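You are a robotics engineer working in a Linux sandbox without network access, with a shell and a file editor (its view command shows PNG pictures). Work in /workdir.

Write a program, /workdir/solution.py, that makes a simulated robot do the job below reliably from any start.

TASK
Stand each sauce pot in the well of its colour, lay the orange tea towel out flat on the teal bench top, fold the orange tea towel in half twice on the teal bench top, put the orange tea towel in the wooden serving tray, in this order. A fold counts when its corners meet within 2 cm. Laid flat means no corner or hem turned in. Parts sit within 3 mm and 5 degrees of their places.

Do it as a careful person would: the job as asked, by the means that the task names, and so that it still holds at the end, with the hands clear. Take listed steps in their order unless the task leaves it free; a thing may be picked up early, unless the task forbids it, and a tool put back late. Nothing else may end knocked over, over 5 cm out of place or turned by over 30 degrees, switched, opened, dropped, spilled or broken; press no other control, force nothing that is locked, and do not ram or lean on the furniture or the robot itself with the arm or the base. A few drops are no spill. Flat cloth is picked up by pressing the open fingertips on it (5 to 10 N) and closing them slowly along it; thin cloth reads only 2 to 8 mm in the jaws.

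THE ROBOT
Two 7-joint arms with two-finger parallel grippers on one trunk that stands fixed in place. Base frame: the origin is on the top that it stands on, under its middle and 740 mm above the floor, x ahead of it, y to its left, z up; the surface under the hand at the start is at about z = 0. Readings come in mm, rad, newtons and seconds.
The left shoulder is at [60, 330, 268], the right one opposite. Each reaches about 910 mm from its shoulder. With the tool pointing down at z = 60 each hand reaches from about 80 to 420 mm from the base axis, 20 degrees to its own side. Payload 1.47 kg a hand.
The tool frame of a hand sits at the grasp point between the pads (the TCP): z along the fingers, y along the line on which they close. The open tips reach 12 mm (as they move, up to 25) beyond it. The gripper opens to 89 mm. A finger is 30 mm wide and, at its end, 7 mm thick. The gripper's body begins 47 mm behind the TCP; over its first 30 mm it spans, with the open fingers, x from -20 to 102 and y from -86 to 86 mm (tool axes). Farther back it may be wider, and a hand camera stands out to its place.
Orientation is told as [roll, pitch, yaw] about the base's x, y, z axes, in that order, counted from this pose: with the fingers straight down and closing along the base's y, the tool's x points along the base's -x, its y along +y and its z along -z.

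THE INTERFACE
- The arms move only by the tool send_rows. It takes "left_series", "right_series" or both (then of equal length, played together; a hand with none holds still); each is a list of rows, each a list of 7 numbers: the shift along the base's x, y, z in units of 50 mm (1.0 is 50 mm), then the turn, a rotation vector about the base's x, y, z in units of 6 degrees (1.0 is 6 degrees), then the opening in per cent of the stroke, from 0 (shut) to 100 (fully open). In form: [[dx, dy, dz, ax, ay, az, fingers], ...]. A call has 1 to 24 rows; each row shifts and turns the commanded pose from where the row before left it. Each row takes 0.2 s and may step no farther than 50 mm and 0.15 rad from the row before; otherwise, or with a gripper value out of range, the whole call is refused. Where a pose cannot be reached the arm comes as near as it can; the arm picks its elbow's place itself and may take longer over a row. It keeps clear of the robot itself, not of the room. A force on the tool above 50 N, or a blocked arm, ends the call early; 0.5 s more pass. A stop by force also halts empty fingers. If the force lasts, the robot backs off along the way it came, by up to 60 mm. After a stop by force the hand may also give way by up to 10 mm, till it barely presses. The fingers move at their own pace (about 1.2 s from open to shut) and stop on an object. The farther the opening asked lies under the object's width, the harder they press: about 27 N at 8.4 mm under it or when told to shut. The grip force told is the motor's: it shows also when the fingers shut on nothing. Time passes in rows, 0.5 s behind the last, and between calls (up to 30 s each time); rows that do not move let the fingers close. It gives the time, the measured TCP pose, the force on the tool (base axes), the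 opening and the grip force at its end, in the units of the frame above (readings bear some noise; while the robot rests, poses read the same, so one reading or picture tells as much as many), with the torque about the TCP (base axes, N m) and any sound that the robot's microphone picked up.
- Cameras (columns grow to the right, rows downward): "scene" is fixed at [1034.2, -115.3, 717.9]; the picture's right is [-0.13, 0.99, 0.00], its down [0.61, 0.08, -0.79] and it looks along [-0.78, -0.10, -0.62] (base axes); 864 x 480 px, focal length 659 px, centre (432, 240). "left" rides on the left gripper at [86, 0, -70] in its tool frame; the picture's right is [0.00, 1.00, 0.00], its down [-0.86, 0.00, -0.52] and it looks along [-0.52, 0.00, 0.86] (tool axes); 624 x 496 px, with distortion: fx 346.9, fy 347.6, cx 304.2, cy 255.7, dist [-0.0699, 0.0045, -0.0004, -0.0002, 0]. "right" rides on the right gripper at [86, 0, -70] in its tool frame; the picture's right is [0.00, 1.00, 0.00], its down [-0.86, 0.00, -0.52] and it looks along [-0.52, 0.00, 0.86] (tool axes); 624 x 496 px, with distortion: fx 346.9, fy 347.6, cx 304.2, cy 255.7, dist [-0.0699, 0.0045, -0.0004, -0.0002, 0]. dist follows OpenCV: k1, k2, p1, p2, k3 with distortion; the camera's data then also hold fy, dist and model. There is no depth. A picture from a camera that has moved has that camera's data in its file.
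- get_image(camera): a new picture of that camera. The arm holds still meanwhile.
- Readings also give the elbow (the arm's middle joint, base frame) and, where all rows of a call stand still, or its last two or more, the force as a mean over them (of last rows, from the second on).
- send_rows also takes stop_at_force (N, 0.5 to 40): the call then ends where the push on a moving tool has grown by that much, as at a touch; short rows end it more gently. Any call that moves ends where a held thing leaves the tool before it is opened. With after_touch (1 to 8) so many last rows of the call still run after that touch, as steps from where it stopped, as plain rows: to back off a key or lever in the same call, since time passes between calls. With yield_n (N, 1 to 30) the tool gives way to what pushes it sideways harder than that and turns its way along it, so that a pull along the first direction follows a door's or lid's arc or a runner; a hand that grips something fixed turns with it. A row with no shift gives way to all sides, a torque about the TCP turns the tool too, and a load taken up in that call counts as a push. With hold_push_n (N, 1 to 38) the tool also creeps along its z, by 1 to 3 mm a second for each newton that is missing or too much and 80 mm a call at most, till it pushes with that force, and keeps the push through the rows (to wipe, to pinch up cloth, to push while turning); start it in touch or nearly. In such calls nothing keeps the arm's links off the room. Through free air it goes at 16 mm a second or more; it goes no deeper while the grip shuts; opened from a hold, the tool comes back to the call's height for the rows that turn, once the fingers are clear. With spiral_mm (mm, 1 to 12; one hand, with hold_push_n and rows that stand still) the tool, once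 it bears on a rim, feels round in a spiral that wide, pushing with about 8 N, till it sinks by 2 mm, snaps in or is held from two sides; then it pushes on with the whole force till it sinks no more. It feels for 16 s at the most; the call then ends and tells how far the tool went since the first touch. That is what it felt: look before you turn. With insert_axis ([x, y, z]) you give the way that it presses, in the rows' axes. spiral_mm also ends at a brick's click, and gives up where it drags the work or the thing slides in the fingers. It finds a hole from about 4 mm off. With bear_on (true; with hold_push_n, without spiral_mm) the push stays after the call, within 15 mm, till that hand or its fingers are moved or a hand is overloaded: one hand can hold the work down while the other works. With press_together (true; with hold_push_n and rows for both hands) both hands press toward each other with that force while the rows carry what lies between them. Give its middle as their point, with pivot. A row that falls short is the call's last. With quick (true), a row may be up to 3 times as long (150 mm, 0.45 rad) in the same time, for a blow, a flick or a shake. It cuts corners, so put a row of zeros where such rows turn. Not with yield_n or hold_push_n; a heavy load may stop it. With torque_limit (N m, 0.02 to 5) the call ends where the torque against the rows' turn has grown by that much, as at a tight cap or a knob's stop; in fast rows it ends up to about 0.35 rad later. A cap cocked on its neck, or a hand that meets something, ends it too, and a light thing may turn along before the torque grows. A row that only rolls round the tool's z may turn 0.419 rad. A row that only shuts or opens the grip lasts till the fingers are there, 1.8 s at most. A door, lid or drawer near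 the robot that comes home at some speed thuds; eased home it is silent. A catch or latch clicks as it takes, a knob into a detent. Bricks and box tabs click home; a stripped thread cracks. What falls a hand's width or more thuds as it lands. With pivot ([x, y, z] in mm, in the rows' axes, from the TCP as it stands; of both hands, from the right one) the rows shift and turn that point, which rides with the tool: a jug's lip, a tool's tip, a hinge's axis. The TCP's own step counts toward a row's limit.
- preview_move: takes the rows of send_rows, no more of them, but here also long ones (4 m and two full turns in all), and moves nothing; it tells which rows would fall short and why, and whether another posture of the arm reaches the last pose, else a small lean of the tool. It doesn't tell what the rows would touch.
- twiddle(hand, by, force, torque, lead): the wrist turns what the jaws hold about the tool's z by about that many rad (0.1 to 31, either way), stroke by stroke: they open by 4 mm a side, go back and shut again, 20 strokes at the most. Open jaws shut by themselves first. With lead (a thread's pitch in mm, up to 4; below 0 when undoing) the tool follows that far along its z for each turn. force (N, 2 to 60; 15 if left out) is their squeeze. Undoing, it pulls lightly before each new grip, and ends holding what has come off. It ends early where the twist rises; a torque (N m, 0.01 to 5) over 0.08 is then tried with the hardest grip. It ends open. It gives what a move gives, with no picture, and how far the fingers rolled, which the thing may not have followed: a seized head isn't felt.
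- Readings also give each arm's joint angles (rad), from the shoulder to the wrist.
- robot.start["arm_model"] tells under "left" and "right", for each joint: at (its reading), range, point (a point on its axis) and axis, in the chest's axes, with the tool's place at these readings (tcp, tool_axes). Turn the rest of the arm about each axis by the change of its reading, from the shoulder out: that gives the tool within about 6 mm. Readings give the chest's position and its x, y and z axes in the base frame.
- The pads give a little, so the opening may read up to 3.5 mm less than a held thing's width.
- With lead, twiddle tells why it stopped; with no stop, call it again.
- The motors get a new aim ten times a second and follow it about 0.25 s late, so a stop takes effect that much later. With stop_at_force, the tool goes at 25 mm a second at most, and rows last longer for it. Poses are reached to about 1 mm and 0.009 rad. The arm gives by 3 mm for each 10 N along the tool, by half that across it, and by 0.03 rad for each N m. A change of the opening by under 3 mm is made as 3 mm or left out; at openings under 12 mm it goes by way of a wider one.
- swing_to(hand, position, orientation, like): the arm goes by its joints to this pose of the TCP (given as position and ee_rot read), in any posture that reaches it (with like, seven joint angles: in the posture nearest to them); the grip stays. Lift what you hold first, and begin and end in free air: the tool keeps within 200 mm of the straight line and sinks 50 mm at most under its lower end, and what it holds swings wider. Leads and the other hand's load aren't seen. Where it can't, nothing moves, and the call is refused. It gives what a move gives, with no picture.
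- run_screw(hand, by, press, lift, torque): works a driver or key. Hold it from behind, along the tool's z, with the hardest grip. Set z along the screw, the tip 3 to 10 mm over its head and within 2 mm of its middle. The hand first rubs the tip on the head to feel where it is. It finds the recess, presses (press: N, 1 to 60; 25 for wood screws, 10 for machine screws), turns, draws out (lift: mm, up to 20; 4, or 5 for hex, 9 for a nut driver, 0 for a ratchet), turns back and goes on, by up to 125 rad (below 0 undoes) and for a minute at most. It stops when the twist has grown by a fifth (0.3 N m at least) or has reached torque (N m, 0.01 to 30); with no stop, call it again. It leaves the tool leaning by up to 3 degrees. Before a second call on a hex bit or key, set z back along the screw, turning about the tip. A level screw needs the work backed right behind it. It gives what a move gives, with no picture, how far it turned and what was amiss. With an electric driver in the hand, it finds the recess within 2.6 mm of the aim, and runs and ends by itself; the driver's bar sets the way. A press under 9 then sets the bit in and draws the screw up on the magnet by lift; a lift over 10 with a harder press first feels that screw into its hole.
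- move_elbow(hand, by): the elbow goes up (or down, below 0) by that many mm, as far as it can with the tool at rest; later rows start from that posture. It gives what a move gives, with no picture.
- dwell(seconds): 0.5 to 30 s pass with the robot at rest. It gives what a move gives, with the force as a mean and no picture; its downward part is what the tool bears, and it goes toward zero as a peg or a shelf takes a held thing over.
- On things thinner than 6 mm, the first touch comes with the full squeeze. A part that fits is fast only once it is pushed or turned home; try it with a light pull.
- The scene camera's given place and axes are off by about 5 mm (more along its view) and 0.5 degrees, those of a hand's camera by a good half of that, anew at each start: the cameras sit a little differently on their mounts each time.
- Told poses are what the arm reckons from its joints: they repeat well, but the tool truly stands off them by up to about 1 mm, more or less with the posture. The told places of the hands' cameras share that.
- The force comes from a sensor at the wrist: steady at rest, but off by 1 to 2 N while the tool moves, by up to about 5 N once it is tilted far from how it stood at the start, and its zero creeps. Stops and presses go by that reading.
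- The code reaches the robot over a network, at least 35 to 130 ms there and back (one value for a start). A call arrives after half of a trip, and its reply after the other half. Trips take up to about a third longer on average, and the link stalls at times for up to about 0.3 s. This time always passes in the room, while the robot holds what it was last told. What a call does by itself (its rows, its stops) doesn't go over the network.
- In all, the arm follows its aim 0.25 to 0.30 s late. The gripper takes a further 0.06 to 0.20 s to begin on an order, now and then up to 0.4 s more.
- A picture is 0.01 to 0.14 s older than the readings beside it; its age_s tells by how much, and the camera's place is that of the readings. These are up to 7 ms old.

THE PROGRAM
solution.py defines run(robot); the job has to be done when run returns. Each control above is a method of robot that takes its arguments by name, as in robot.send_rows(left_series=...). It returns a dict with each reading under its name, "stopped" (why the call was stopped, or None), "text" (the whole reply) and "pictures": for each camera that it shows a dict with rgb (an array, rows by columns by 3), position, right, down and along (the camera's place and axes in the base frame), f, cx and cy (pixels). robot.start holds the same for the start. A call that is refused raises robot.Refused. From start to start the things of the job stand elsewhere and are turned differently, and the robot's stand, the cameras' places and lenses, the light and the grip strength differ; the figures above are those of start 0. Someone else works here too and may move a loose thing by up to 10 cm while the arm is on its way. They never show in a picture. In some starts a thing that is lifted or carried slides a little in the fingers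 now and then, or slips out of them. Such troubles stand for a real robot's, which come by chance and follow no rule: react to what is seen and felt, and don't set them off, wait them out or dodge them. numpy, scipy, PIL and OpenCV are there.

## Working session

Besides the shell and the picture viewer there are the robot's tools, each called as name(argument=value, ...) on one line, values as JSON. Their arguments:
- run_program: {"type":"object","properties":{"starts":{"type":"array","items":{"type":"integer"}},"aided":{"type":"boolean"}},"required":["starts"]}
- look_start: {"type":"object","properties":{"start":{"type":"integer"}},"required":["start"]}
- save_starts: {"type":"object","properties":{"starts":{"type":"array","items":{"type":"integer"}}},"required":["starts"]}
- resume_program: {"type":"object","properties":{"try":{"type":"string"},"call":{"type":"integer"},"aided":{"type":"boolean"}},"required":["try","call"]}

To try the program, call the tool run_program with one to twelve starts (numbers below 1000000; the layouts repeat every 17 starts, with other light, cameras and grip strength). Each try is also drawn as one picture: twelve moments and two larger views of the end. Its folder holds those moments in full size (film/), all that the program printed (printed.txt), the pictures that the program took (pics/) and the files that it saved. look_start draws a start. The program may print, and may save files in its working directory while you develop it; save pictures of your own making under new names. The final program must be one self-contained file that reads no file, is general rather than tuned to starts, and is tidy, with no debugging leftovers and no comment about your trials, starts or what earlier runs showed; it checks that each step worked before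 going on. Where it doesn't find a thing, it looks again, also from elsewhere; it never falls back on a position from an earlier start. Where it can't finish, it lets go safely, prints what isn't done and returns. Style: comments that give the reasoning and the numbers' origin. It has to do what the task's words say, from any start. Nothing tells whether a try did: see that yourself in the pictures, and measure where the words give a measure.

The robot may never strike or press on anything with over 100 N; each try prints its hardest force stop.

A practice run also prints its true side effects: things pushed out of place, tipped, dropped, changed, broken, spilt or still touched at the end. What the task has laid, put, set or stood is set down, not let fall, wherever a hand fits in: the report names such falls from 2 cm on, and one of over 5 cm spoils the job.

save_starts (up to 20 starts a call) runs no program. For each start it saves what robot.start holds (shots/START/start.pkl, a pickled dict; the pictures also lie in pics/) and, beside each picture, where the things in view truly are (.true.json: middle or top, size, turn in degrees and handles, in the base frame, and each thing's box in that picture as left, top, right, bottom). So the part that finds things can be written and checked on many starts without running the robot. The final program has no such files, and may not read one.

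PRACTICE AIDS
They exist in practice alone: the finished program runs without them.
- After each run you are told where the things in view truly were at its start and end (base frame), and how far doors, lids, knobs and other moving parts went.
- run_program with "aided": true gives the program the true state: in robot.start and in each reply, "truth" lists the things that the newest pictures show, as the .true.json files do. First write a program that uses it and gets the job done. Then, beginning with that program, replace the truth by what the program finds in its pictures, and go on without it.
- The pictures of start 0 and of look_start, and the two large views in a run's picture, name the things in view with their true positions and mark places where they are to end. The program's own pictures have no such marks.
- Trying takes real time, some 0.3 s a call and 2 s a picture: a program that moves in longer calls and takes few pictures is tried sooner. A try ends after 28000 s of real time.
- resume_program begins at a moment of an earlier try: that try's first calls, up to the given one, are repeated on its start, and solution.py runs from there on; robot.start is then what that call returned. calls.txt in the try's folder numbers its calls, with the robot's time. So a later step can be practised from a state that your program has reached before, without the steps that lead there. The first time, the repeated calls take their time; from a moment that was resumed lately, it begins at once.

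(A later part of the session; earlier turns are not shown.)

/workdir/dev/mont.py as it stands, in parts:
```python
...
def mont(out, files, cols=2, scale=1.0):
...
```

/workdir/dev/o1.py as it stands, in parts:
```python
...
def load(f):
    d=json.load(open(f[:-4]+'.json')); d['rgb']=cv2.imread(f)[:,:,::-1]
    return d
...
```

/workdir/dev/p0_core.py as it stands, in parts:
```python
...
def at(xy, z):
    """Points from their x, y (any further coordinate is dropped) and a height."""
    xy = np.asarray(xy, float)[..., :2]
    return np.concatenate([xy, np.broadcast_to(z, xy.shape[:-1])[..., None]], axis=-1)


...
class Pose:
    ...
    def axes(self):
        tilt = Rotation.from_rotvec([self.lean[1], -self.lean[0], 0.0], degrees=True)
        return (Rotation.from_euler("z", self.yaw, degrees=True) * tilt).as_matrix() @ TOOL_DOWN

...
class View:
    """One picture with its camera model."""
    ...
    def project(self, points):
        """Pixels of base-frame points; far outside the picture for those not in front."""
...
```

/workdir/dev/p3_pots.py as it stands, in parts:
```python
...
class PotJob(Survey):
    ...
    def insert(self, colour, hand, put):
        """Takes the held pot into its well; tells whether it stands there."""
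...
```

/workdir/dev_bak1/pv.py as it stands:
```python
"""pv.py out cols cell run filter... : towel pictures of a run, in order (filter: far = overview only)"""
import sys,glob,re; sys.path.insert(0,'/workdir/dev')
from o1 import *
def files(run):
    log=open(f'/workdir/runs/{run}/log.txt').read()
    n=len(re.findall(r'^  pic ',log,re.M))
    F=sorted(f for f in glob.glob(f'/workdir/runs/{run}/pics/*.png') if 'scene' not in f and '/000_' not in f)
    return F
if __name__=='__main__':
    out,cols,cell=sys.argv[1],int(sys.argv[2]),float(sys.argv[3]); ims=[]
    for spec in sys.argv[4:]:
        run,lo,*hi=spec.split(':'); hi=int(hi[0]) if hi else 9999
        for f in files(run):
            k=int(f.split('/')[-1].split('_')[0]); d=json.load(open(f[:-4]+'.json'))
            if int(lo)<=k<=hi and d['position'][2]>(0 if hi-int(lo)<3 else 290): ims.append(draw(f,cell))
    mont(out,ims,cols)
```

```bash
cd /workdir; cat dev/pv.py dev/o1.py dev/sg.py dev/lp.py dev/mock.py; cat /tmp/m.sh; ls v | head -30
```

```text
"""pv.py out cols cell regex run ... : top views of the towel pictures whose NEXT log line matches regex (prefix < : whose previous lines do)"""
import sys,glob,re; sys.path.insert(0,'/workdir/dev')
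from o1 import *
def files(run):
    L=[l for l in open(f'/workdir/runs/{run}/log.txt') if not re.match(r'   (swivel|ELBOW)|  (pairs|scene)',l)]
    F=sorted((f for f in glob.glob(f'/workdir/runs/{run}/pics/*.png') if '/000_' not in f),key=lambda f:int(f.split('/')[-1].split('_')[0]))
    I=[i for i,l in enumerate(L) if l.startswith('  pic ')]
    if '#' in L[I[0]]: F=[F[int(re.search(r'#(\d+)',L[i]).group(1))-1] for i in I]
    else: F=[f for f in F if 'scene' not in f][-len(I):]
    return [(f,L[i],L[i+1].strip(),L[i-1].strip(),' '.join(l.strip()[:12] for l in L[max(0,i-4):i] if l.startswith('  span'))) for f,i in zip(F,I)]
if __name__=='__main__':
    out,cols,cell,pat=sys.argv[1],int(sys.argv[2]),float(sys.argv[3]),sys.argv[4]; ims=[]
    for run in sys.argv[5:]:
        for f,l,nxt,prev,span in files(run):
            if re.search(pat[1:],prev) if pat[0]=='<' else re.search(pat,nxt):
                im=draw(f,cell); cv2.putText(im,'t'+l.split()[4]+' '+span+' '+nxt[:34],(30,42),0,.4,(255,255,255),1)
                m=re.search(r'\{(\[\[.*?\]\])',l)
                if m:
                    for p in json.loads(m.group(1)): cv2.circle(im,draw.px(np.array(p[:2])),4,(0,0,255),1)
                ims.append(im)
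    mont(out,ims,cols)
import sys, json, numpy as np, cv2, time
sys.path.insert(0,'/workdir/dev'); from mont import mont
exec(''.join(open('/workdir/dev/'+f).read() for f in ('p0_core.py','p1_see.py','p1t_see.py')))
def load(f):
    d=json.load(open(f[:-4]+'.json')); d['rgb']=cv2.imread(f)[:,:,::-1]
    return d
def draw(f, cell=1.3, half=(190,270), bench=rectangle(np.array([200.,-100]),0,np.array([700,1400])), tray=None):
    v=View(load(f)); o=Outline(v,bench,tray)
    mid=o.box[0] if o.found else np.array([350,-300.])
    g=Grid(mid-half,mid+half,cell)
    im=(v.sample(v.colour,at(g.xy,2)).clip(0,1)*255).astype(np.uint8)[:,:,::-1].copy()
    px=lambda p:tuple(int(round(c)) for c in g.index(p)[::-1])
    draw.px=px
    if o.found:
        for p,fr in zip(o.points[::2],o.free[::2]):
            c,r=px(p)
            if 0<=r<im.shape[0] and 0<=c<im.shape[1]: im[r,c]=(0,255,0) if fr else (255,0,255)
        for c in o.corners:
            for s in c.sides: cv2.line(im,px(c.place),px(c.place+30*s),(255,0,0),1)
            cv2.putText(im,'%.0f/%.1f'%(c.angle,c.crooked),px(c.place),0,.35,(255,255,255),1)
        cv2.putText(im,'%.2f %s %s'%(o.area/LONG/SHORT,o.box[2].round(),o.gaps.round()),(30,28),0,0.4,(0,255,255),1)
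    for x in range(-200,800,100): cv2.putText(im,str(x),(0,int(g.index((x,0))[0])+4),0,.35,(255,255,255),1)
    for y in range(-900,900,100): cv2.putText(im,'|'+str(y),(int(g.index((0,y))[1])-2,im.shape[0]-4),0,.35,(255,255,255),1)
    cv2.putText(im,'/'.join([p for p in f.split('/') if p not in('runs','pics','','workdir')])[:-4],(30,14),0,0.4,(0,255,255),1)
    return im
if __name__=='__main__':
    mont(sys.argv[1],[draw(f,cell=float(sys.argv[3])) for f in sys.argv[4:]],int(sys.argv[2]))
import sys,glob,re; sys.path.insert(0,'/workdir/dev')
from o1 import *
from pv import files
rows=[]
L=[]
for run in ('017_start17','017_start23','017_start24','017_start25'):
    for f,l,*_ in files(run):
        m=re.search(r'(\[\[.*?\]\]) ([0-9.]+)\}',l)
        if m and float(m.group(2))>=.97 and ' right ' in l and float(re.search(r' \(([0-9.]+) ',l).group(1))>.9: L.append((f,np.array(json.loads(m.group(1)),float)))
print(len(L))
for f,C in L[:5]:
    v=View(load(f)); o=Outline(v,rectangle(np.array([200.,-100]),0,np.array([700,1400])),None)
    print(f[-28:],o.box[2].round(),o.gaps.round(),C[:,2],np.linalg.norm((C-np.roll(C,1,0))[:,:2],axis=1).round())
    for c in rectangle(*o.box):
        g=Grid(c-45,c+45,.5); im=(v.sample(v.colour,at(g.xy,2)).clip(0,1)*255).astype(np.uint8)[:,:,::-1].copy()
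        for p in o.points: cv2.circle(im,tuple(int(x) for x in g.index(p)[::-1]),0,(0,255,0))
        for p in C: cv2.circle(im,tuple(int(x) for x in g.index(p[:2])[::-1]),3,(0,0,255))
        rows.append(im)
mont('/workdir/v/a.png',rows,8)
import sys,glob,re; sys.path.insert(0,'/workdir/dev')
from o1 import *
ims=[]
for run,c,t0 in (('017_start19',(144,-42),150),('017_start31',(185,-581),150),('016_start11',None,0)):
    if c is None:
        print([l[:150] for l in open(f'/workdir/runs/{run}/log.txt') if l.startswith('take')][-3:]); continue
    F=sorted(glob.glob(f'/workdir/runs/{run}/pics/*.png'),key=lambda f:int(f.split('/')[-1].split('_')[0]))
    R=[]
    for f in F[len(F)//3:]:
        v=View(load(f)); p=v.project(at(np.array(c,float),17)); d=dist(v.origin,at(np.array(c,float),17))
        if 40<p[0]<584 and 40<p[1]<420: R.append((d,f,p,v))
    R.sort(key=lambda r:r[0])
    for d,f,p,v in R[:4]+R[-2:]:
        s=347*60/d; M=np.array([[s/130,0,p[0]-s],[0,s/130,p[1]-s]])
        im=cv2.warpAffine(v.rgb[:,:,::-1].copy(),M,(260,260),flags=cv2.WARP_INVERSE_MAP|cv2.INTER_CUBIC)
        cv2.putText(im,f.split('/')[-1][:-4]+' %d'%d,(2,12),0,.45,(0,255,255),1); ims.append(im)
mont('/workdir/v/a.png',ims,6)
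"""Crude kinematic stand-in for the robot: only for catching programming errors."""
import sys, pickle, json, numpy as np, cv2, runpy, os
from scipy.spatial.transform import Rotation as Rot
G = runpy.run_path('/workdir/solution.py'); View=G['View']; at=G['at']; direction=G['direction']; rectangle=G['rectangle']
R0=np.diag([-1.,1,-1])
COL={'red':(195,85,77),'white':(238,238,228),'green':(108,160,95),'yellow':(220,183,80)}
SAID=set()
def once(*a):
    if (a[0],a[1]//15) not in SAID: SAID.add((a[0],a[1]//15)); print(*a)
class Cloth:
    def __init__(s,c,k):
        s.n=(16,11); U=np.stack(np.meshgrid(np.linspace(-199,199,16),np.linspace(-134,134,11),indexing='ij'),-1).reshape(-1,2); s.U=U
        a=k*1.1; W=U@direction([a*57,a*57+90]); s.X=at(c+np.c_[50*np.sin(W[:,0]/70)+.1*W[:,1],90*np.sin(W[:,1]/90)+.1*W[:,0]],1.)
        s.D=np.linalg.norm(U[:,None]-U,axis=2); s.I,s.J=np.nonzero(np.triu(s.D<40,1)); s.L=s.D[s.I,s.J]; s.pin={}
    def step(s,tips):
        if not s.pin and s.X[:,2].max()<3: return
        X=s.X; N=len(X)
        for _ in range(8):
            X[:,2]=np.maximum(X[:,2]-12,1)
            for it in range(8):
                d=X[s.J]-X[s.I]; l=np.linalg.norm(d,axis=1)+1e-6; e=(l-s.L)/l; air=(X[s.I,2]>3)|(X[s.J,2]>3); c=(np.where(e>0,e,np.maximum(e,-1)*.5*air))[:,None]*d*.22
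                w=np.where(X[:,2]>3,1,.5)
                for k in range(3): X[:,k]+=w*(np.bincount(s.I,c[:,k],N)-np.bincount(s.J,c[:,k],N))
                for h,(i,o) in s.pin.items():
                    d=X-tips[h]; l=np.linalg.norm(d,axis=1)+1e-6; X[:]=tips[h]+d*np.minimum(1,s.D[i]/l)[:,None]
                for h,(i,o) in s.pin.items(): X[i]=tips[h]
                X[:,2]=np.maximum(X[:,2],1)
    def taut(s,tips):
        return len(s.pin)==2 and np.linalg.norm(tips['left']-tips['right'])>s.D[s.pin['left'][0],s.pin['right'][0]]
class Robot:
    class Refused(Exception): pass
    def __init__(s,k):
        s.start=pickle.load(open(f'/workdir/shots/{k}/start.pkl','rb')); s.t=0; s.calls=0
        T={x['name']:x for x in json.load(open(f'/workdir/shots/{k}/pics/000_scene.true.json'))['things']}
        s.p={h:np.array(s.start[h+'_position']) for h in('left','right')}; s.R={h:R0.copy() for h in s.p}; s.g={h:89. for h in s.p}
        s.pots={c:at(T[n+' sauce pot']['centre'],0) for c,n in zip(COL,('chilli','garlic','mint','mango'))}
        s.tray=G['Tray'](T['serving tray']['top'][:2],T['serving tray']['yaw']+90); s.held={}
        s.bench=rectangle(np.array(T.get('teal bench top',{'top':[180,50]})['top'][:2]),0,np.array([690,1290]))
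        s.ch={h:G['Chain'](s.start['arm_model'][h],np.array(s.start['chest position'])) for h in s.p}; s.q={h:np.array(s.start[h+'_joint angles']) for h in s.p}; s.rear=0; s.swings=0
        s.cloth=Cloth(np.array(T['orange tea towel']['centre'][:2]),k)
    def reply(s,stopped=None):
        r={'stopped':stopped,'text':'every row is in reach','time':s.t,'pictures':{},'truth':[{'name':'towel','own_corners':s.cloth.X[[0,10,165,175]].round().tolist()}]}; s.calls+=1
        for h in s.p:
            y=330 if h=='left' else -330
            tw=G['wrap'](G['Pose'].of(s.p[h],s.R[h]).yaw-G['heading'](s.p[h][:2]-[60,y])-180)
            r.update({h+'_position':s.p[h].round(1).tolist(),h+'_ee_rot':Rot.from_matrix(s.R[h]@R0).as_euler('xyz').tolist(),h+'_opening':s.g[h],h+'_contact_force':[0,0,0],h+'_mean force':[0,0,0],h+'_gripper_force':0,h+'_elbow':s.ch[h].state(s.q[h])[0][3].tolist(),h+'_joint angles':s.q[h].tolist()})
        return r
    def send_rows(s,left_series=None,right_series=None,**k):
        json.dumps([left_series,right_series,k])
        if left_series and right_series: assert len(left_series)==len(right_series)
        for n in range(len(left_series or right_series)):
            for h,rows in (('left',left_series),('right',right_series)):
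                if rows is None: continue
                assert 1<=len(rows)<=24
                r=rows[n]
                q=3 if k.get('quick') else 1
                assert np.linalg.norm(r[:3])<=q and np.radians(6*np.linalg.norm(r[3:6]))<=.15*q and 0<=r[6]<=100,r
                s.p[h]=s.p[h]+50*np.array(r[:3]); s.R[h]=Rot.from_rotvec(6*np.array(r[3:6]),degrees=True).as_matrix()@s.R[h]
                s.q[h]=s.ch[h].solve(s.q[h],s.p[h],s.R[h])[0]; P,A,t,_=s.ch[h].state(s.q[h]); s.rear=min(s.rear,G['elbow_rear'](P[3,0],A[3,0]))
                if np.linalg.norm(t-s.p[h])>8: once('ik',s.calls,h,s.p[h].round(),t.round())
                if (s.q[h]<s.ch[h].range[:,0]).any() or (s.q[h]>s.ch[h].range[:,1]).any(): once('limit',s.calls,h,np.degrees(s.q[h]).round())
                g=r[6]*.89
                if g>36: s.held.pop(h,None)
                elif h not in s.held:
                    for c,p in s.pots.items():
                        if np.linalg.norm(p+[0,0,56]-s.p[h])<15: s.held[h]=(c,s.R[h].T@(p-s.p[h]))
                tip=s.p[h]+25*s.R[h][:,2]
                if g>10: s.cloth.pin.pop(h,None)
                elif g<1 and s.g[h]>5 and h not in s.held:
                    d=np.linalg.norm(s.cloth.X-tip,axis=1)
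                    if d.min()<28: s.cloth.pin[h]=(d.argmin(),0)
                s.g[h]=33. if h in s.held else max(g,3.*(h in s.cloth.pin))
                if h in s.held: s.pots[s.held[h][0]]=s.p[h]+s.R[h]@s.held[h][1]
            tips={h:s.p[h]+25*s.R[h][:,2] for h in s.p}; s.cloth.step(tips)
            if k.get('stop_at_force')==3 and s.cloth.taut(tips): return s.reply('as was asked')
            if np.linalg.norm(s.p['left']-s.p['right'])<190: once('hands close',s.calls,s.p)
        s.t+=.2*len(left_series or right_series)+.6
        return s.reply()
    def preview_move(s,left_series=None,right_series=None,**k):
        if len(left_series or right_series)>24: print('long preview'); raise s.Refused()
        return s.reply()
    def dwell(s,seconds): return s.reply()
    def swing_to(s,hand,position,orientation,like=None):
        s.p[hand]=np.array(position); s.R[hand]=Rot.from_euler('xyz',orientation).as_matrix()@R0; q=np.array(like)
        for _ in range(6): q=s.ch[hand].solve(q,s.p[hand],s.R[hand])[0]
        s.q[hand]=q; s.t+=1.5; s.swings+=1; return s.reply()
    def get_image(s,camera):
        p=dict(s.start['pictures'][camera])
        if camera!='scene':
            R=s.R[camera]; p.update(position=s.p[camera]+R@[86,0,-70],right=R@[0,1,0],down=R@[-.8556,0,-.5176],along=R@[-.5176,0,.8556])
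        v=View(p); im=np.zeros_like(p['rgb']); im[:]=(110,120,60)
        def poly(P,c,dense=False):
            if dense: P=np.concatenate([np.linspace(a,b,40) for a,b in zip(P,np.roll(P,-1,0))])
            u=v.project(P); u=u[u[:,0]>-9000]
            if len(u)>2: cv2.fillPoly(im,[cv2.convexHull((u*16).astype(np.int32))],c,cv2.LINE_AA,4)
        poly(at(s.bench,0),(88,130,130),True); poly(at(s.tray.footprint,5),(120,97,68),True)
        poly(at(rectangle(s.tray.middle,s.tray.yaw,np.array([240,194])),16),(163,131,93),True); C=direction(np.arange(0,360,10.))
        X=s.cloth.X.reshape(16,11,3)
        for i in range(15):
            for j in range(10): poly(X[i:i+2,j:j+2].reshape(4,3),(190,118,70))
        for c,w in zip(COL,s.tray.wells): poly(at(w+23*C,24),COL[c]); poly(at(w+19*C,24),(120,97,68))
        for c,q in sorted(s.pots.items(),key=lambda i:-np.linalg.norm(i[1]-v.origin)): poly(np.r_[at(q[:2]+17.3*C,max(q[2],24*(q[2]>3))),at(q[:2]+17.3*C,q[2]+60)],COL[c])
        p['rgb']=im; cv2.imwrite('%03d.jpg'%s.calls,im[:,:,::-1]); r=s.reply(); r['pictures']={camera:p}; return r
os.makedirs('/tmp/mock'+os.environ.get('M','')+'',exist_ok=True); os.chdir('/tmp/mock'+os.environ.get('M','')+'')
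for k in sys.argv[1:]:
    os.system('rm -f /tmp/mock'+os.environ.get('M','')+'/*')
    r=Robot(int(k)); G['run'](r); print(k,'t=%.0f'%r.t,r.calls,'swings',r.swings,'rear %.0f'%r.rear,os.popen('grep -cE "^(plan|relay)" log.txt; grep -E "GIVEUP|FENCE|no travel|no hover|UNREACH|no pinch|Error" log.txt|head -6; tail -1 log.txt').read().replace('\n','; '),[round(float(np.linalg.norm(r.pots[c][:2]-w)),1) for c,w in zip(COL,r.tray.wells)])
for k in "$@"; do python3 dev/mock.py $k | cut -c1-420; grep -hE "^area|^  lay" /tmp/mock$M/log.txt | head -6| tr '\n' ';'; echo; done
a.png
lay.png
m0.png
m1.png
m2.png
```

```bash
cd /workdir; ls runs | tr '\n' ' ' | cut -c1-1500; export OMP_NUM_THREADS=1; python3 dev/pv.py v/a.png 5 1.6 '^options' $(ls runs | grep -E '^017_')
```

```text
002_start2 003_start0 003_start16 003_start2 003_start4 003_start5 003_start6 004_start0 004_start1 004_start10 004_start11 004_start13 004_start14 004_start2 004_start3 004_start4 004_start5 004_start8 004_start9 005_start0 005_start11 005_start13 005_start15 005_start2 005_start5 006_start0 006_start11 006_start13 006_start15 006_start2 006_start5 007_start10 007_start3 007_start8 008_start11 008_start3 008_start8 009_start11 009_start2 009_start3 009_start8 010_start8 011_start8 012_start8 013_start8 014_start0 014_start11 014_start12 014_start13 014_start15 014_start2 014_start3 014_start5 015_start13 016_start0 016_start1 016_start11 016_start12 016_start13 016_start15 016_start2 016_start3 016_start4 016_start5 016_start7 016_start9 017_start17 017_start18 017_start19 017_start20 017_start21 017_start22 017_start23 017_start24 017_start25 017_start29 017_start30 017_start31 018_start23 019_start24 020_start24 021_start24 022_start17 023_start17 024_start17 025_start17 026_start17 027_start17 028_start17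 029_start17 030_start17 Traceback (most recent call last):
  File "/workdir/dev/pv.py", line 14, in <module>
    for f,l,nxt,prev,span in files(run):
                             ~~~~~^^^^^
  File "/workdir/dev/pv.py", line 8, in files
    if '#' in L[I[0]]: F=[F[int(re.search(r'#(\d+)',L[i]).group(1))-1] for i in I]
                ~^^^
IndexError: list index out of range
```

View /workdir/v/a.png

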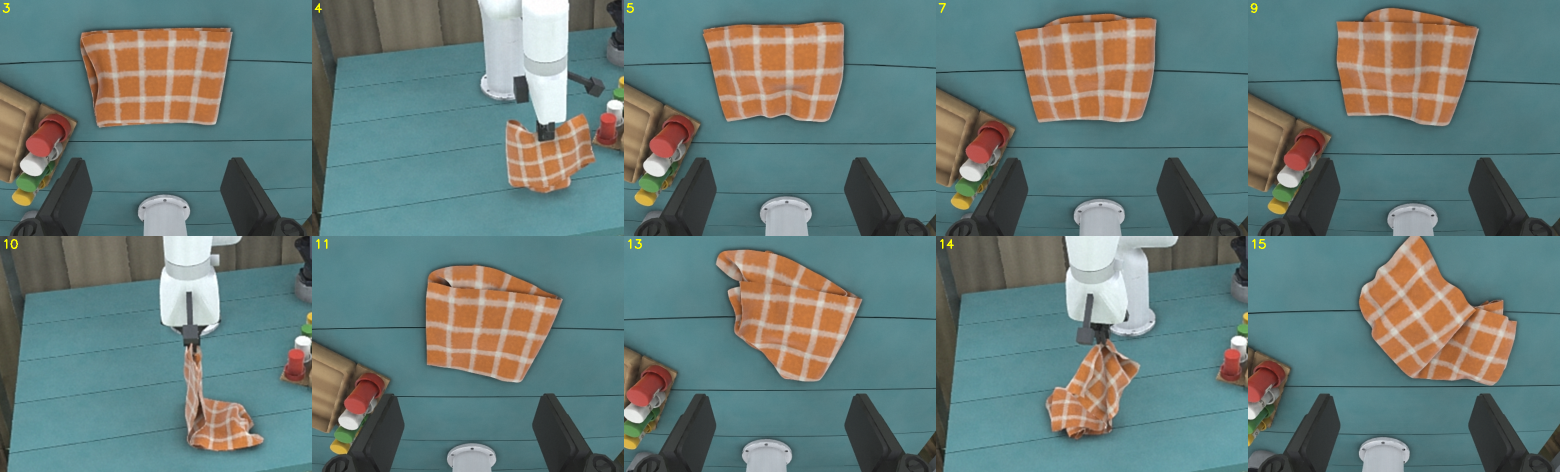

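```bash
cd /workdir; export OMP_NUM_THREADS=1; sed -i "s/    if '#' in L\[I\[0\]\]/    if not I: return []\n    if '#' in L[I[0]]/" dev/pv.py; python3 dev/pv.py v/a.png 5 1.6 '^options' $(ls runs | grep -E '^017_')
```

```text
(no output)
```

View /workdir/v/a.png

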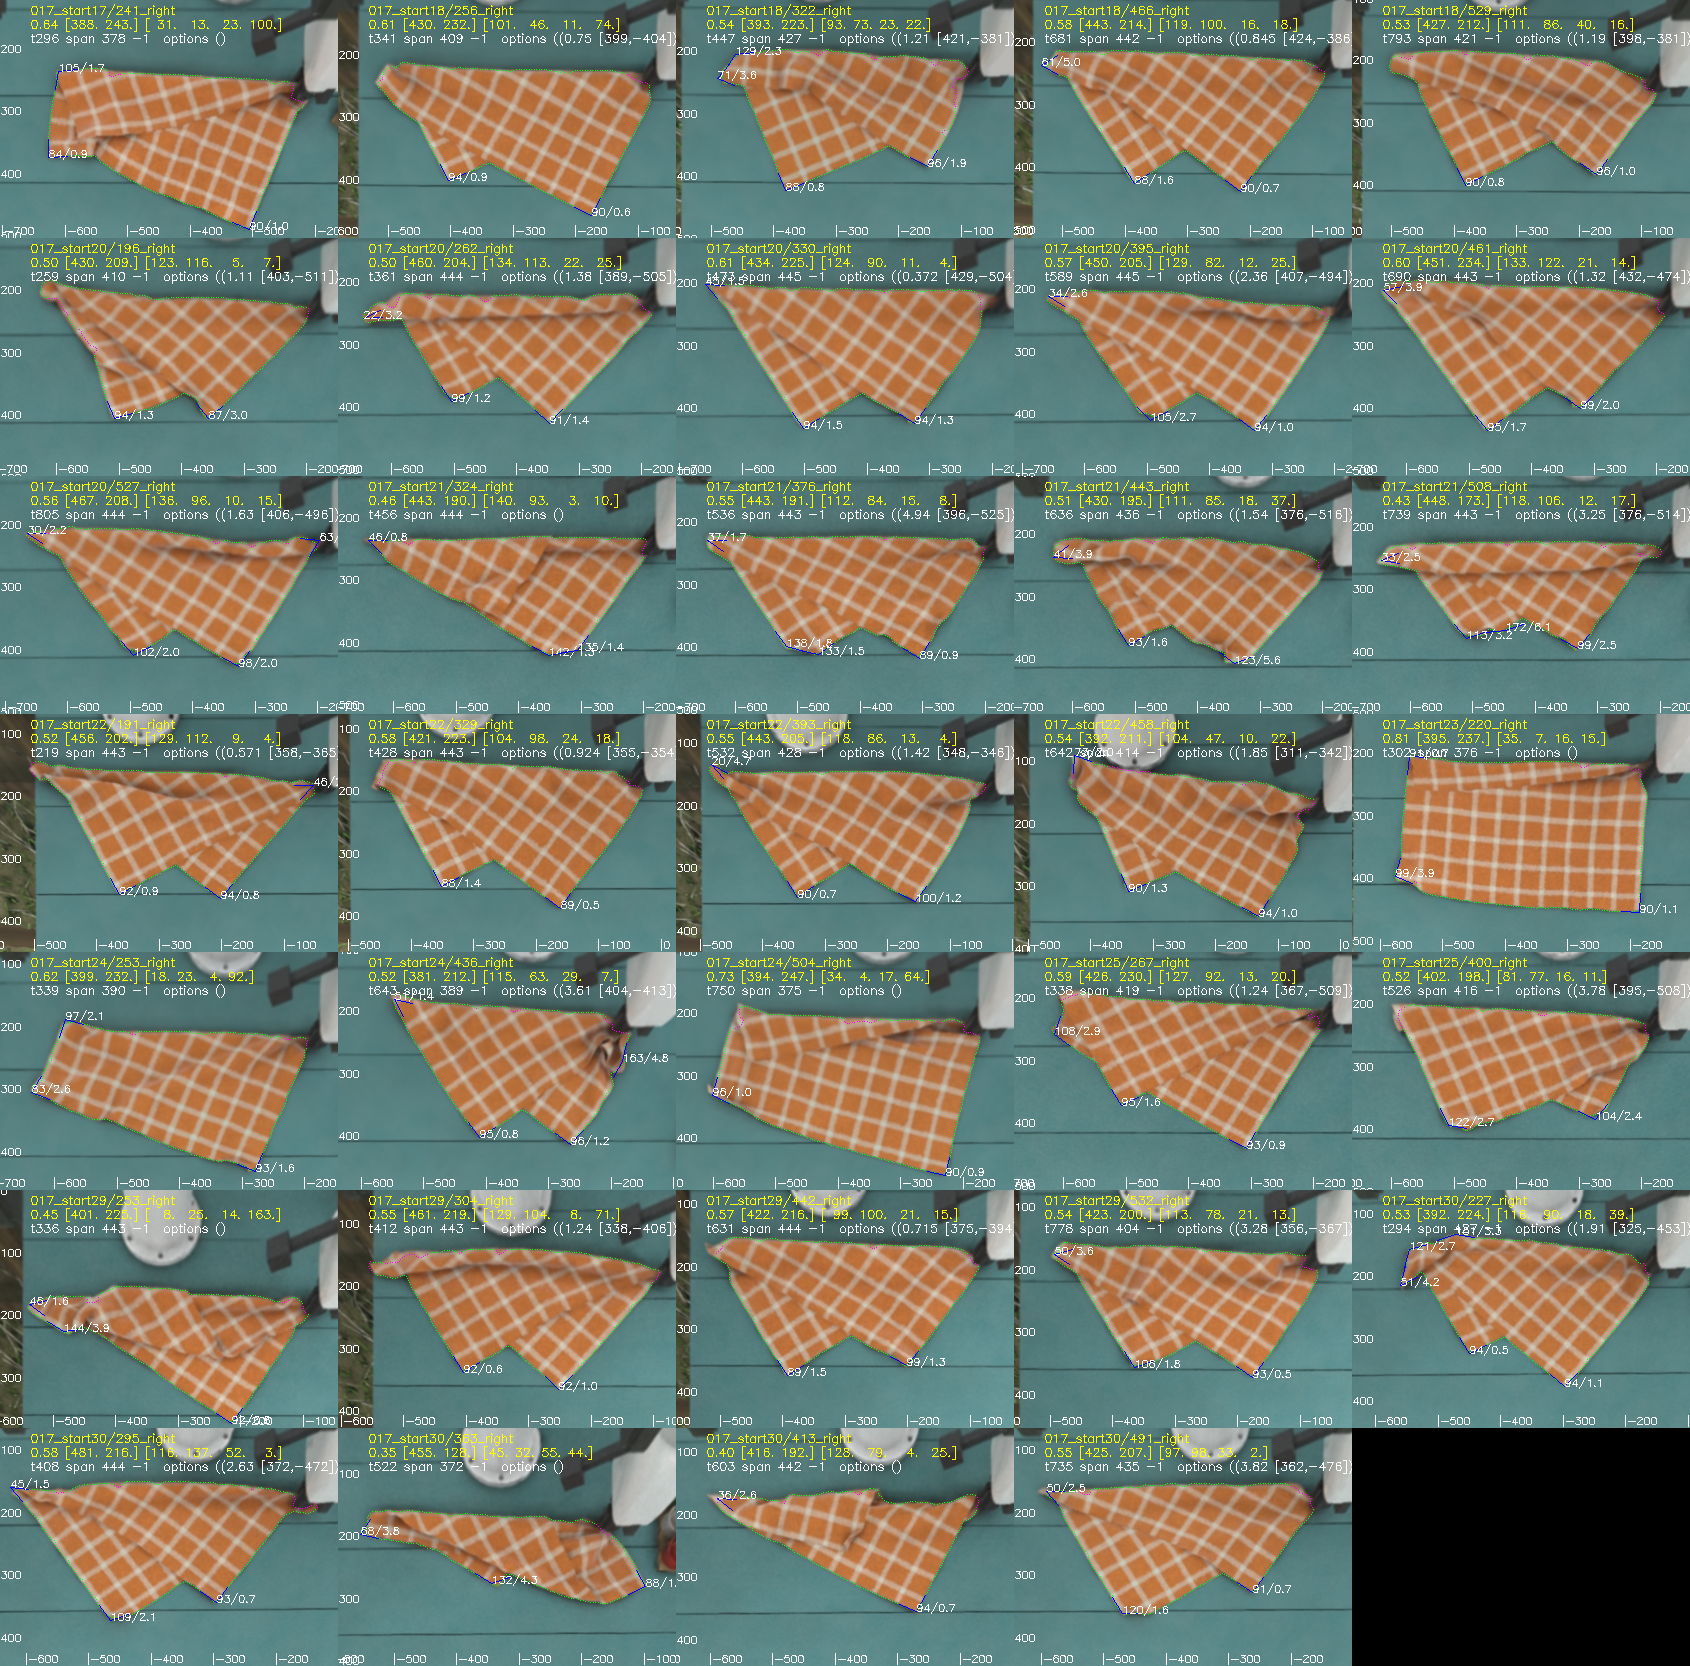

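```bash
cd /workdir; export OMP_NUM_THREADS=1; cat > /tmp/sc.py <<'E'
import sys,glob,re,pickle; sys.path.insert(0,'/workdir/dev')
from o1 import *
for k in range(17):
    p=pickle.load(open(f'/workdir/shots/{k}/start.pkl','rb'))['pictures']['scene']; v=View(p)
    print(k,np.round(v.origin),np.round(v.axes[:,2],2),round(p['f']),v.project(at(np.array([[220,-650],[520,-650],[220,-100],[520,-100.]]),0)).round().astype(int).tolist())
ims=[]
for run in sorted(glob.glob('/workdir/runs/017_*')):
    F=sorted(glob.glob(run+'/pics/*scene.png'),key=lambda f:int(f.split('/')[-1].split('_')[0]))
    for f in F[1:3]:
        im=cv2.imread(f)[:, :560]; cv2.putText(im,f[14:],(2,12),0,.45,(0,255,255),1); ims.append(cv2.resize(im,None,fx=.6,fy=.6))
mont('/workdir/v/a.png',ims,5)
E
python3 /tmp/sc.py
```

```text
0 [1034. -115.  718.] [-0.78 -0.1  -0.62] 659 [[183, 255], [90, 394], [504, 282], [495, 437]]
1 [ 914. -195.  719.] [-0.7   0.32 -0.64] 621 [[-111, 446], [-173, 703], [305, 317], [371, 480]]
2 [1273.  140.  926.] [-0.77 -0.13 -0.62] 659 [[165, 237], [90, 333], [404, 264], [371, 371]]
3 [1062. -310.  888.] [-0.75  0.14 -0.65] 591 [[180, 332], [155, 476], [455, 294], [493, 418]]
4 [ 758. -646.  944.] [-0.54  0.33 -0.78] 659 [[250, 395], [335, 577], [535, 251], [650, 378]]
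5 [1834.  297. 1594.] [-0.75 -0.08 -0.66] 659 [[215, 260], [182, 323], [368, 271], [351, 338]]
6 [ 643. -550.  918.] [-0.42  0.45 -0.79] 529 [[198, 487], [317, 646], [431, 279], [550, 371]]
7 [1048. -481. 1138.] [-0.62  0.21 -0.76] 659 [[223, 334], [244, 472], [476, 266], [532, 382]]
8 [356. 809. 665.] [-0.16 -0.75 -0.64] 476 [[380, 111], [285, 120], [409, 209], [279, 225]]
9 [ 866. -156.  883.] [-0.57  0.29 -0.77] 599 [[-50, 432], [-53, 644], [298, 297], [362, 447]]
10 [959. 311. 735.] [-0.71 -0.31 -0.63] 582 [[169, 197], [51, 282], [391, 263], [303, 380]]
11 [ 963. -163.  672.] [-0.75  0.34 -0.56] 659 [[-207, 484], [-322, 771], [262, 349], [320, 522]]
12 [ -71. -408.  901.] [ 0.35  0.46 -0.82] 552 [[718, 642], [840, 492], [456, 338], [575, 252]]
13 [1067. -452.  734.] [-0.79  0.14 -0.6 ] 659 [[224, 307], [206, 464], [547, 271], [613, 405]]
14 [ 829. -656.  892.] [-0.62  0.36 -0.7 ] 654 [[238, 414], [313, 600], [530, 282], [645, 407]]
15 [1136. 1218. 1044.] [-0.52 -0.64 -0.57] 659 [[297, 155], [214, 182], [391, 223], [300, 262]]
16 [ 603. -743.  920.] [-0.34  0.59 -0.74] 616 [[227, 543], [411, 673], [426, 278], [573, 344]]
```

View /workdir/v/a.png

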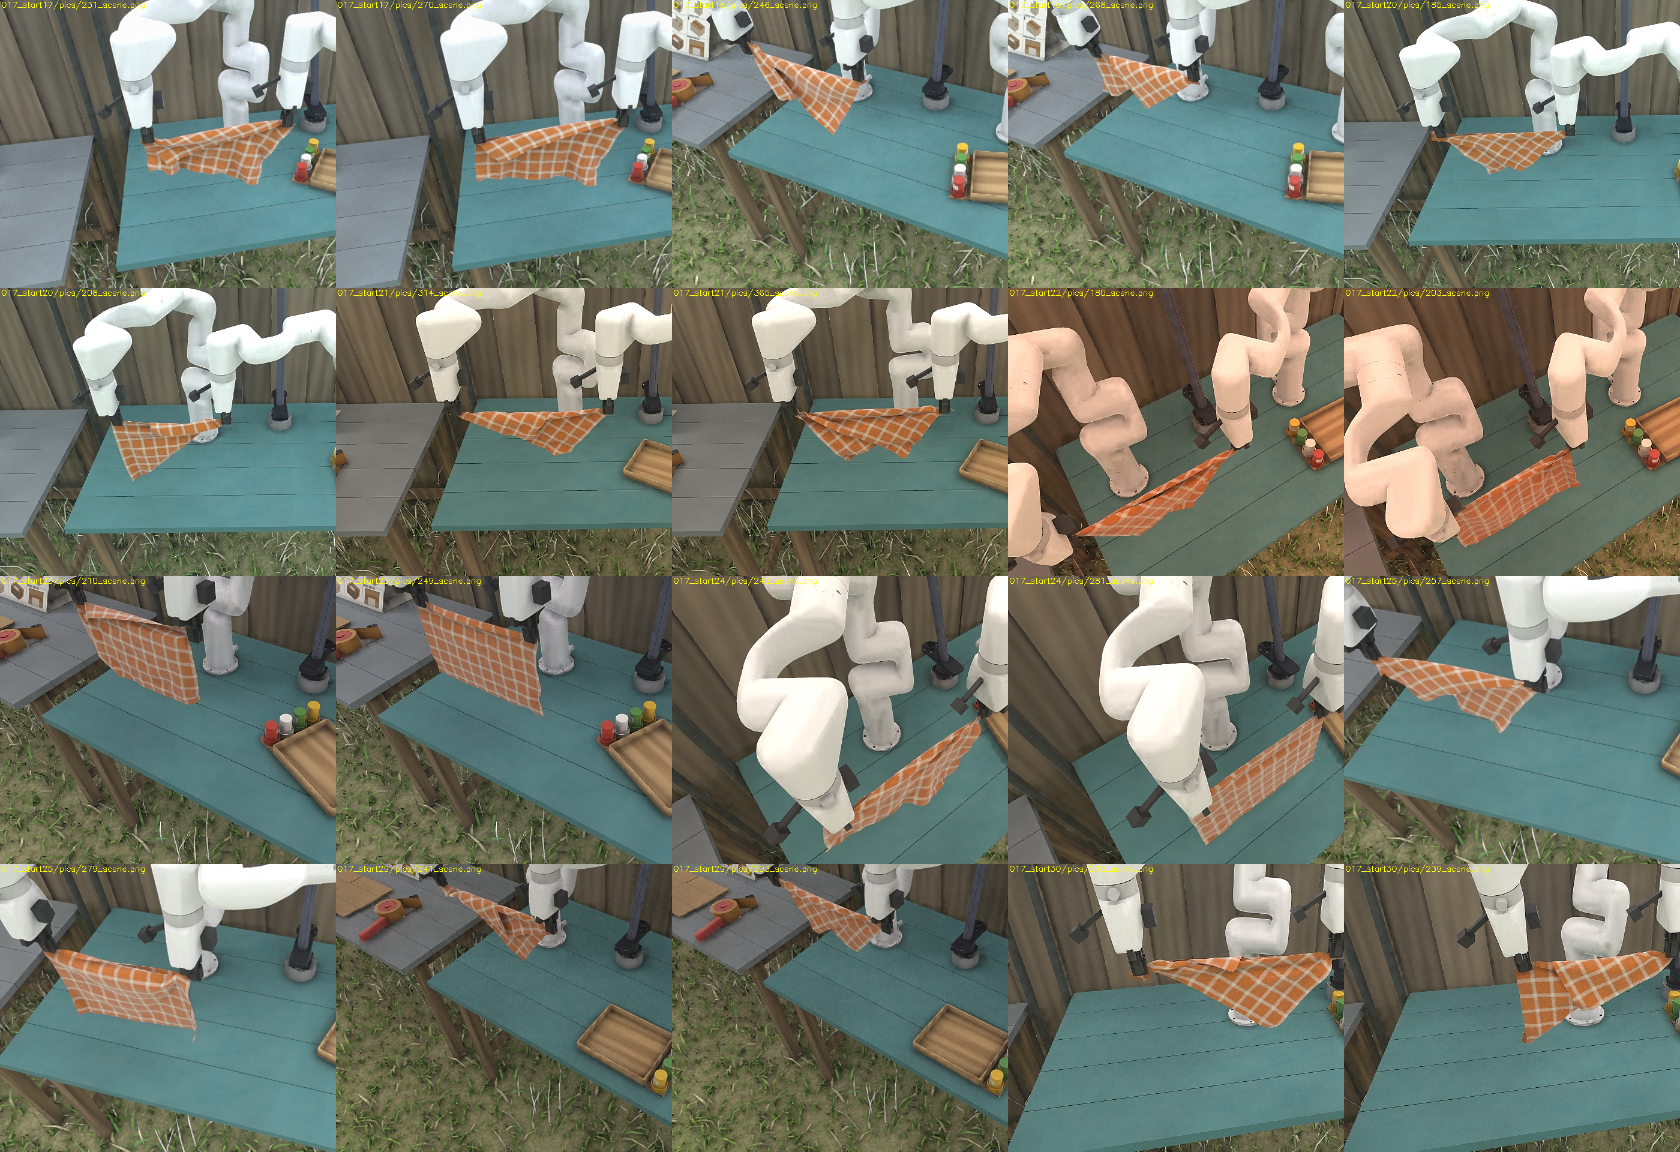

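```bash
cd /workdir; for r in 018_start23 019_start24 020_start24 021_start24 022_start17; do echo == $r; grep -E "^(RES|pin|  span|  lay|GIVE|   UNRE)" runs/$r/log.txt | cut -c1-210; done
```

```text
== 018_start23
RES start #1 [[445,-148,1],[442,-543,1],[200,-544,1],[190,-155,1]] [255,395,242,389] 0.98 18 [400,276] [9.7,5.0,11.6,9.4]
RES smooth+ #2 [[492,-145,1],[495,-542,1],[220,-544,1],[220,-152,1]] [272,397,275,392] 1 9 [400,277] [5.0,5.5,14.9,4.5]
RES smooth- #3 [[446,-147,1],[447,-542,1],[170,-545,1],[171,-147,1]] [275,395,277,398] 1 7 [400,279] [7.0,3.9,13.7,5.2]
== 019_start24
RES start #1 [[454,-582,3],[456,-202,1],[202,-171,7],[213,-561,1]] [242,380,256,390] 0.98 17 [402,278] [6.4,18.0,3.3,19.7]
RES smooth+ #2 [[506,-582,3],[504,-201,1],[248,-173,7],[233,-564,1]] [274,381,258,391] 1 8 [401,279] [3.1,16.8,2.8,16.0]
RES smooth- #3 [[458,-581,3],[458,-204,1],[200,-169,5],[183,-565,1]] [275,377,260,396] 1 6 [401,280] [3.5,18.5,2.3,18.2]
== 020_start24
RES start #1 [[454,-582,3],[456,-202,1],[202,-171,7],[213,-561,1]] [242,380,256,390] 0.98 17 [403,278] [6.4,18.1,4.0,20.2] 445
RES in-out beside #3 [[468,-568,4],[471,-189,1],[217,-157,8],[198,-548,1]] [271,379,256,391] 0.99 8 [401,278] [5.0,18.1,2.6,16.9] 476
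RES on it inward #4 [[468,-568,4],[466,-198,1],[217,-157,7],[198,-548,1]] [271,370,252,391] 0.99 13 [401,278] [6.4,28.9,2.9,16.8] 487
RES on it outward #5 [[482,-549,4],[498,-169,1],[242,-130,7],[212,-521,1]] [271,380,259,392] 1 8 [401,279] [5.1,17.5,3.0,18.0] 498
RES shaken #9 [[428,-181,1],[339,-162,24],[366,-82,5],[303,-190,6]] [125,91,84,125] 0.17 80 [179,146] [6.9,37.0,33.3,14.3] 553
== 021_start24
RES start #1 [[454,-582,3],[456,-202,1],[202,-171,7],[213,-561,1]] [242,380,256,390] 0.98 17 [402,278] [6.4,18.1,3.5,19.8] 445
RES sm #2 [[496,-582,3],[494,-201,1],[238,-174,7],[224,-565,1]] [273,381,257,391] 1 8 [402,279] [4.5,15.9,3.2,18.8] 464
RES hang [[361,-538,97],[350,-160,105],[359,-144,343],[359,-538,338]] [241,378,239,394]
RES z [[377,-551,226],[355,-202,175],[358,-144,407],[360,-537,463]] [238,353,239,397]
RES x [[438,-556,227],[374,-203,175],[362,-145,407],[435,-535,463]] [237,363,239,401]
RES x2 [[522,-547,229],[386,-212,177],[367,-156,406],[500,-532,461]] [234,365,237,403]
  span 358 1 (2.9 2.5) 508
  lay 30 0 (0.109 0.0814)
RES flipped #8 [[267,-575,2],[277,-191,12],[544,-176,1],[536,-571,15]] [269,384,267,395] 0.98 15 [400,286] [12.3,9.6,12.5,4.1] 527
RES on it outward #10 [[251,-549,2],[257,-163,11],[524,-147,1],[520,-543,15]] [269,386,267,396] 0.98 15 [402,279] [8.4,3.6,11.4,4.9] 548
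RES pinched [[235,-527,2],[262,-162,48],[505,-125,1],[504,-520,15]] [269,369,250,395]
RES pinch diag #12 [[223,-515,2],[238,-131,10],[501,-117,1],[493,-512,15]] [270,384,263,395] 1 15 [397,283] [10.5,4.7,19.9,4.3] 573
== 022_start17
pin left [429,-235] -90 40 7 0 0 -> [431,-236,3] 3.1 718
pin right [429,-578] -90 40 7 -10 0 -> [429,-578,2] 2.7 740
pin left [421,-350] -90 60 12 0 0 -> [422,-361,8] 3.5 761
pin right [421,-470] -90 60 7 -10 0 -> [421,-470,3] 3.1 791
RES end #6 [[496,-218,1],[503,-589,7],[489,-602,1],[484,-219,1]] [12,371,19,383] 0.47 27 [388,147] [15.8,14.4,5.4,13.1] 808
```

```bash
cd /workdir; for r in 023 024 025 026 027 028 029; do echo == $r; grep -E "^(RES|pin|  span|  lay|GIVE|   UNRE)" runs/${r}_start17/log.txt | cut -c1-200 | head -24; done
```

```text
== 023
pin right [376,-589] 0.58 40 7 0 20 -> [377,-570,2] 6.2 715
   UNREACHABLE ((right ([376,-488,116] [375,-435,130] [375,-378,130] [374,-324,116] [374,-280,88])))
   UNREACHABLE ((right ([373,-252,51] [373,-242,9])))
== 024
pin right [376,-589] 181 40 7 0 -20 -> [376,-571,2] 6.6 714
== 025
pin right [376,-589] 181 40 7 0 -20 -> [377,-571,2] 6.2 712
pin right [378,-390] -179 50 7 0 -25 -> [381,-364,4] 3.5 729
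pin right [387,-406] -168 50 7 0 -25 -> [384,-382,4] 3.9 750
== 026
pin right [372,-587] 180 40 7 0 -20 -> [374,-568,2] 6.6 713
pin right [376,-229] 182 50 7 0 25 -> [380,-252,3] 7 730
pin right [379,-255] 177 50 7 0 25 -> [381,-280,3] 13.7 749
== 027
RES start #1 [[441,-211,4],[445,-596,14],[445,-606,1],[438,-211,1]] [3,385,10,395] 0.52 14 [400,148] [11.1,9.7,2.7,3.8] 707
pin right [416,-559] 91.2 40 7 0 0 -> [419,-561,3] 2.3 720
pin left [410,-250] 91.2 40 7 0 0 -> [413,-252,3] 2.3 729
  span 314 1 (2.3 2.3) 734
  lay 30 20 (0.281 0.176)
RES (True 1 1 45 38 40 0 14) #4 [[550,-194,1],[559,-568,1],[306,-588,1],[301,-199,4]] [249,374,254,389] 0.91 27 [405,253] [1.2,9.5,12.9,10.4] 751
pin right [313,-539] 90 40 7 -0 -0 -> [315,-542,2] 0 761
pin left [313,-234] 90 40 7 -0 -0 -> [312,-237,2] 2.3 772
RES (False -1 -1 50 14 40 0 14) #5 [[544,-176,1],[551,-550,1],[298,-583,1],[279,-195,1]] [266,374,255,388] 0.92 17 [399,274] [11.6,6.0,16.6,11.4] 782
pin right [301,-530] 92.6 40 7 -0 -0 -> [301,-531,2] 0 796
pin left [287,-232] 92.6 40 7 -0 -0 -> [287,-235,2] 2.7 808
RES (False -1 1 50 14 40 0 14) #6 [[516,-156,1],[539,-530,1],[290,-577,1],[252,-192,1]] [266,375,253,387] 0.93 17 [399,277] [16.0,5.7,16.3,11.6] 819
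pin right [307,-538] 95.5 30 7 -0 -0 -> [307,-538,2] 2 828
pin left [275,-211] 95.5 30 7 -0 -0 -> [275,-213,2] 2.3 836
  span 335 -1 (2.3 2) 843
  lay 0 0 (0.472 0.0551)
RES (True -1 -1 35 30 30 0 14) #8 [[425,-203,1],[487,-572,1],[247,-597,4],[231,-213,1]] [194,374,241,384] 0.89 20 [402,253] [5.1,18.9,17.1,11.0] 862
== 028
== 029
pin right [374,-588] 180 40 7 0 -20 -> [375,-570,2] 6.6 714
pin right [325,-309] -88.9 50 7 4 25 -> [353,-308,3] 10.5 734
pin right [335,-307] -87.8 50 7 4 25 -> [363,-307,4] 4.3 754
pin right [347,-302] -89.4 50 7 4 25 -> [374,-301,3] 6.2 774
pin right [432,-227] 172 50 7 4 25 -> [430,-254,2] 3.5 793
pin right [427,-269] 166 50 7 4 25 -> [421,-294,5] 5.1 812
pin right [429,-279] 160 50 7 4 25 -> [423,-302,5] 2 830
```

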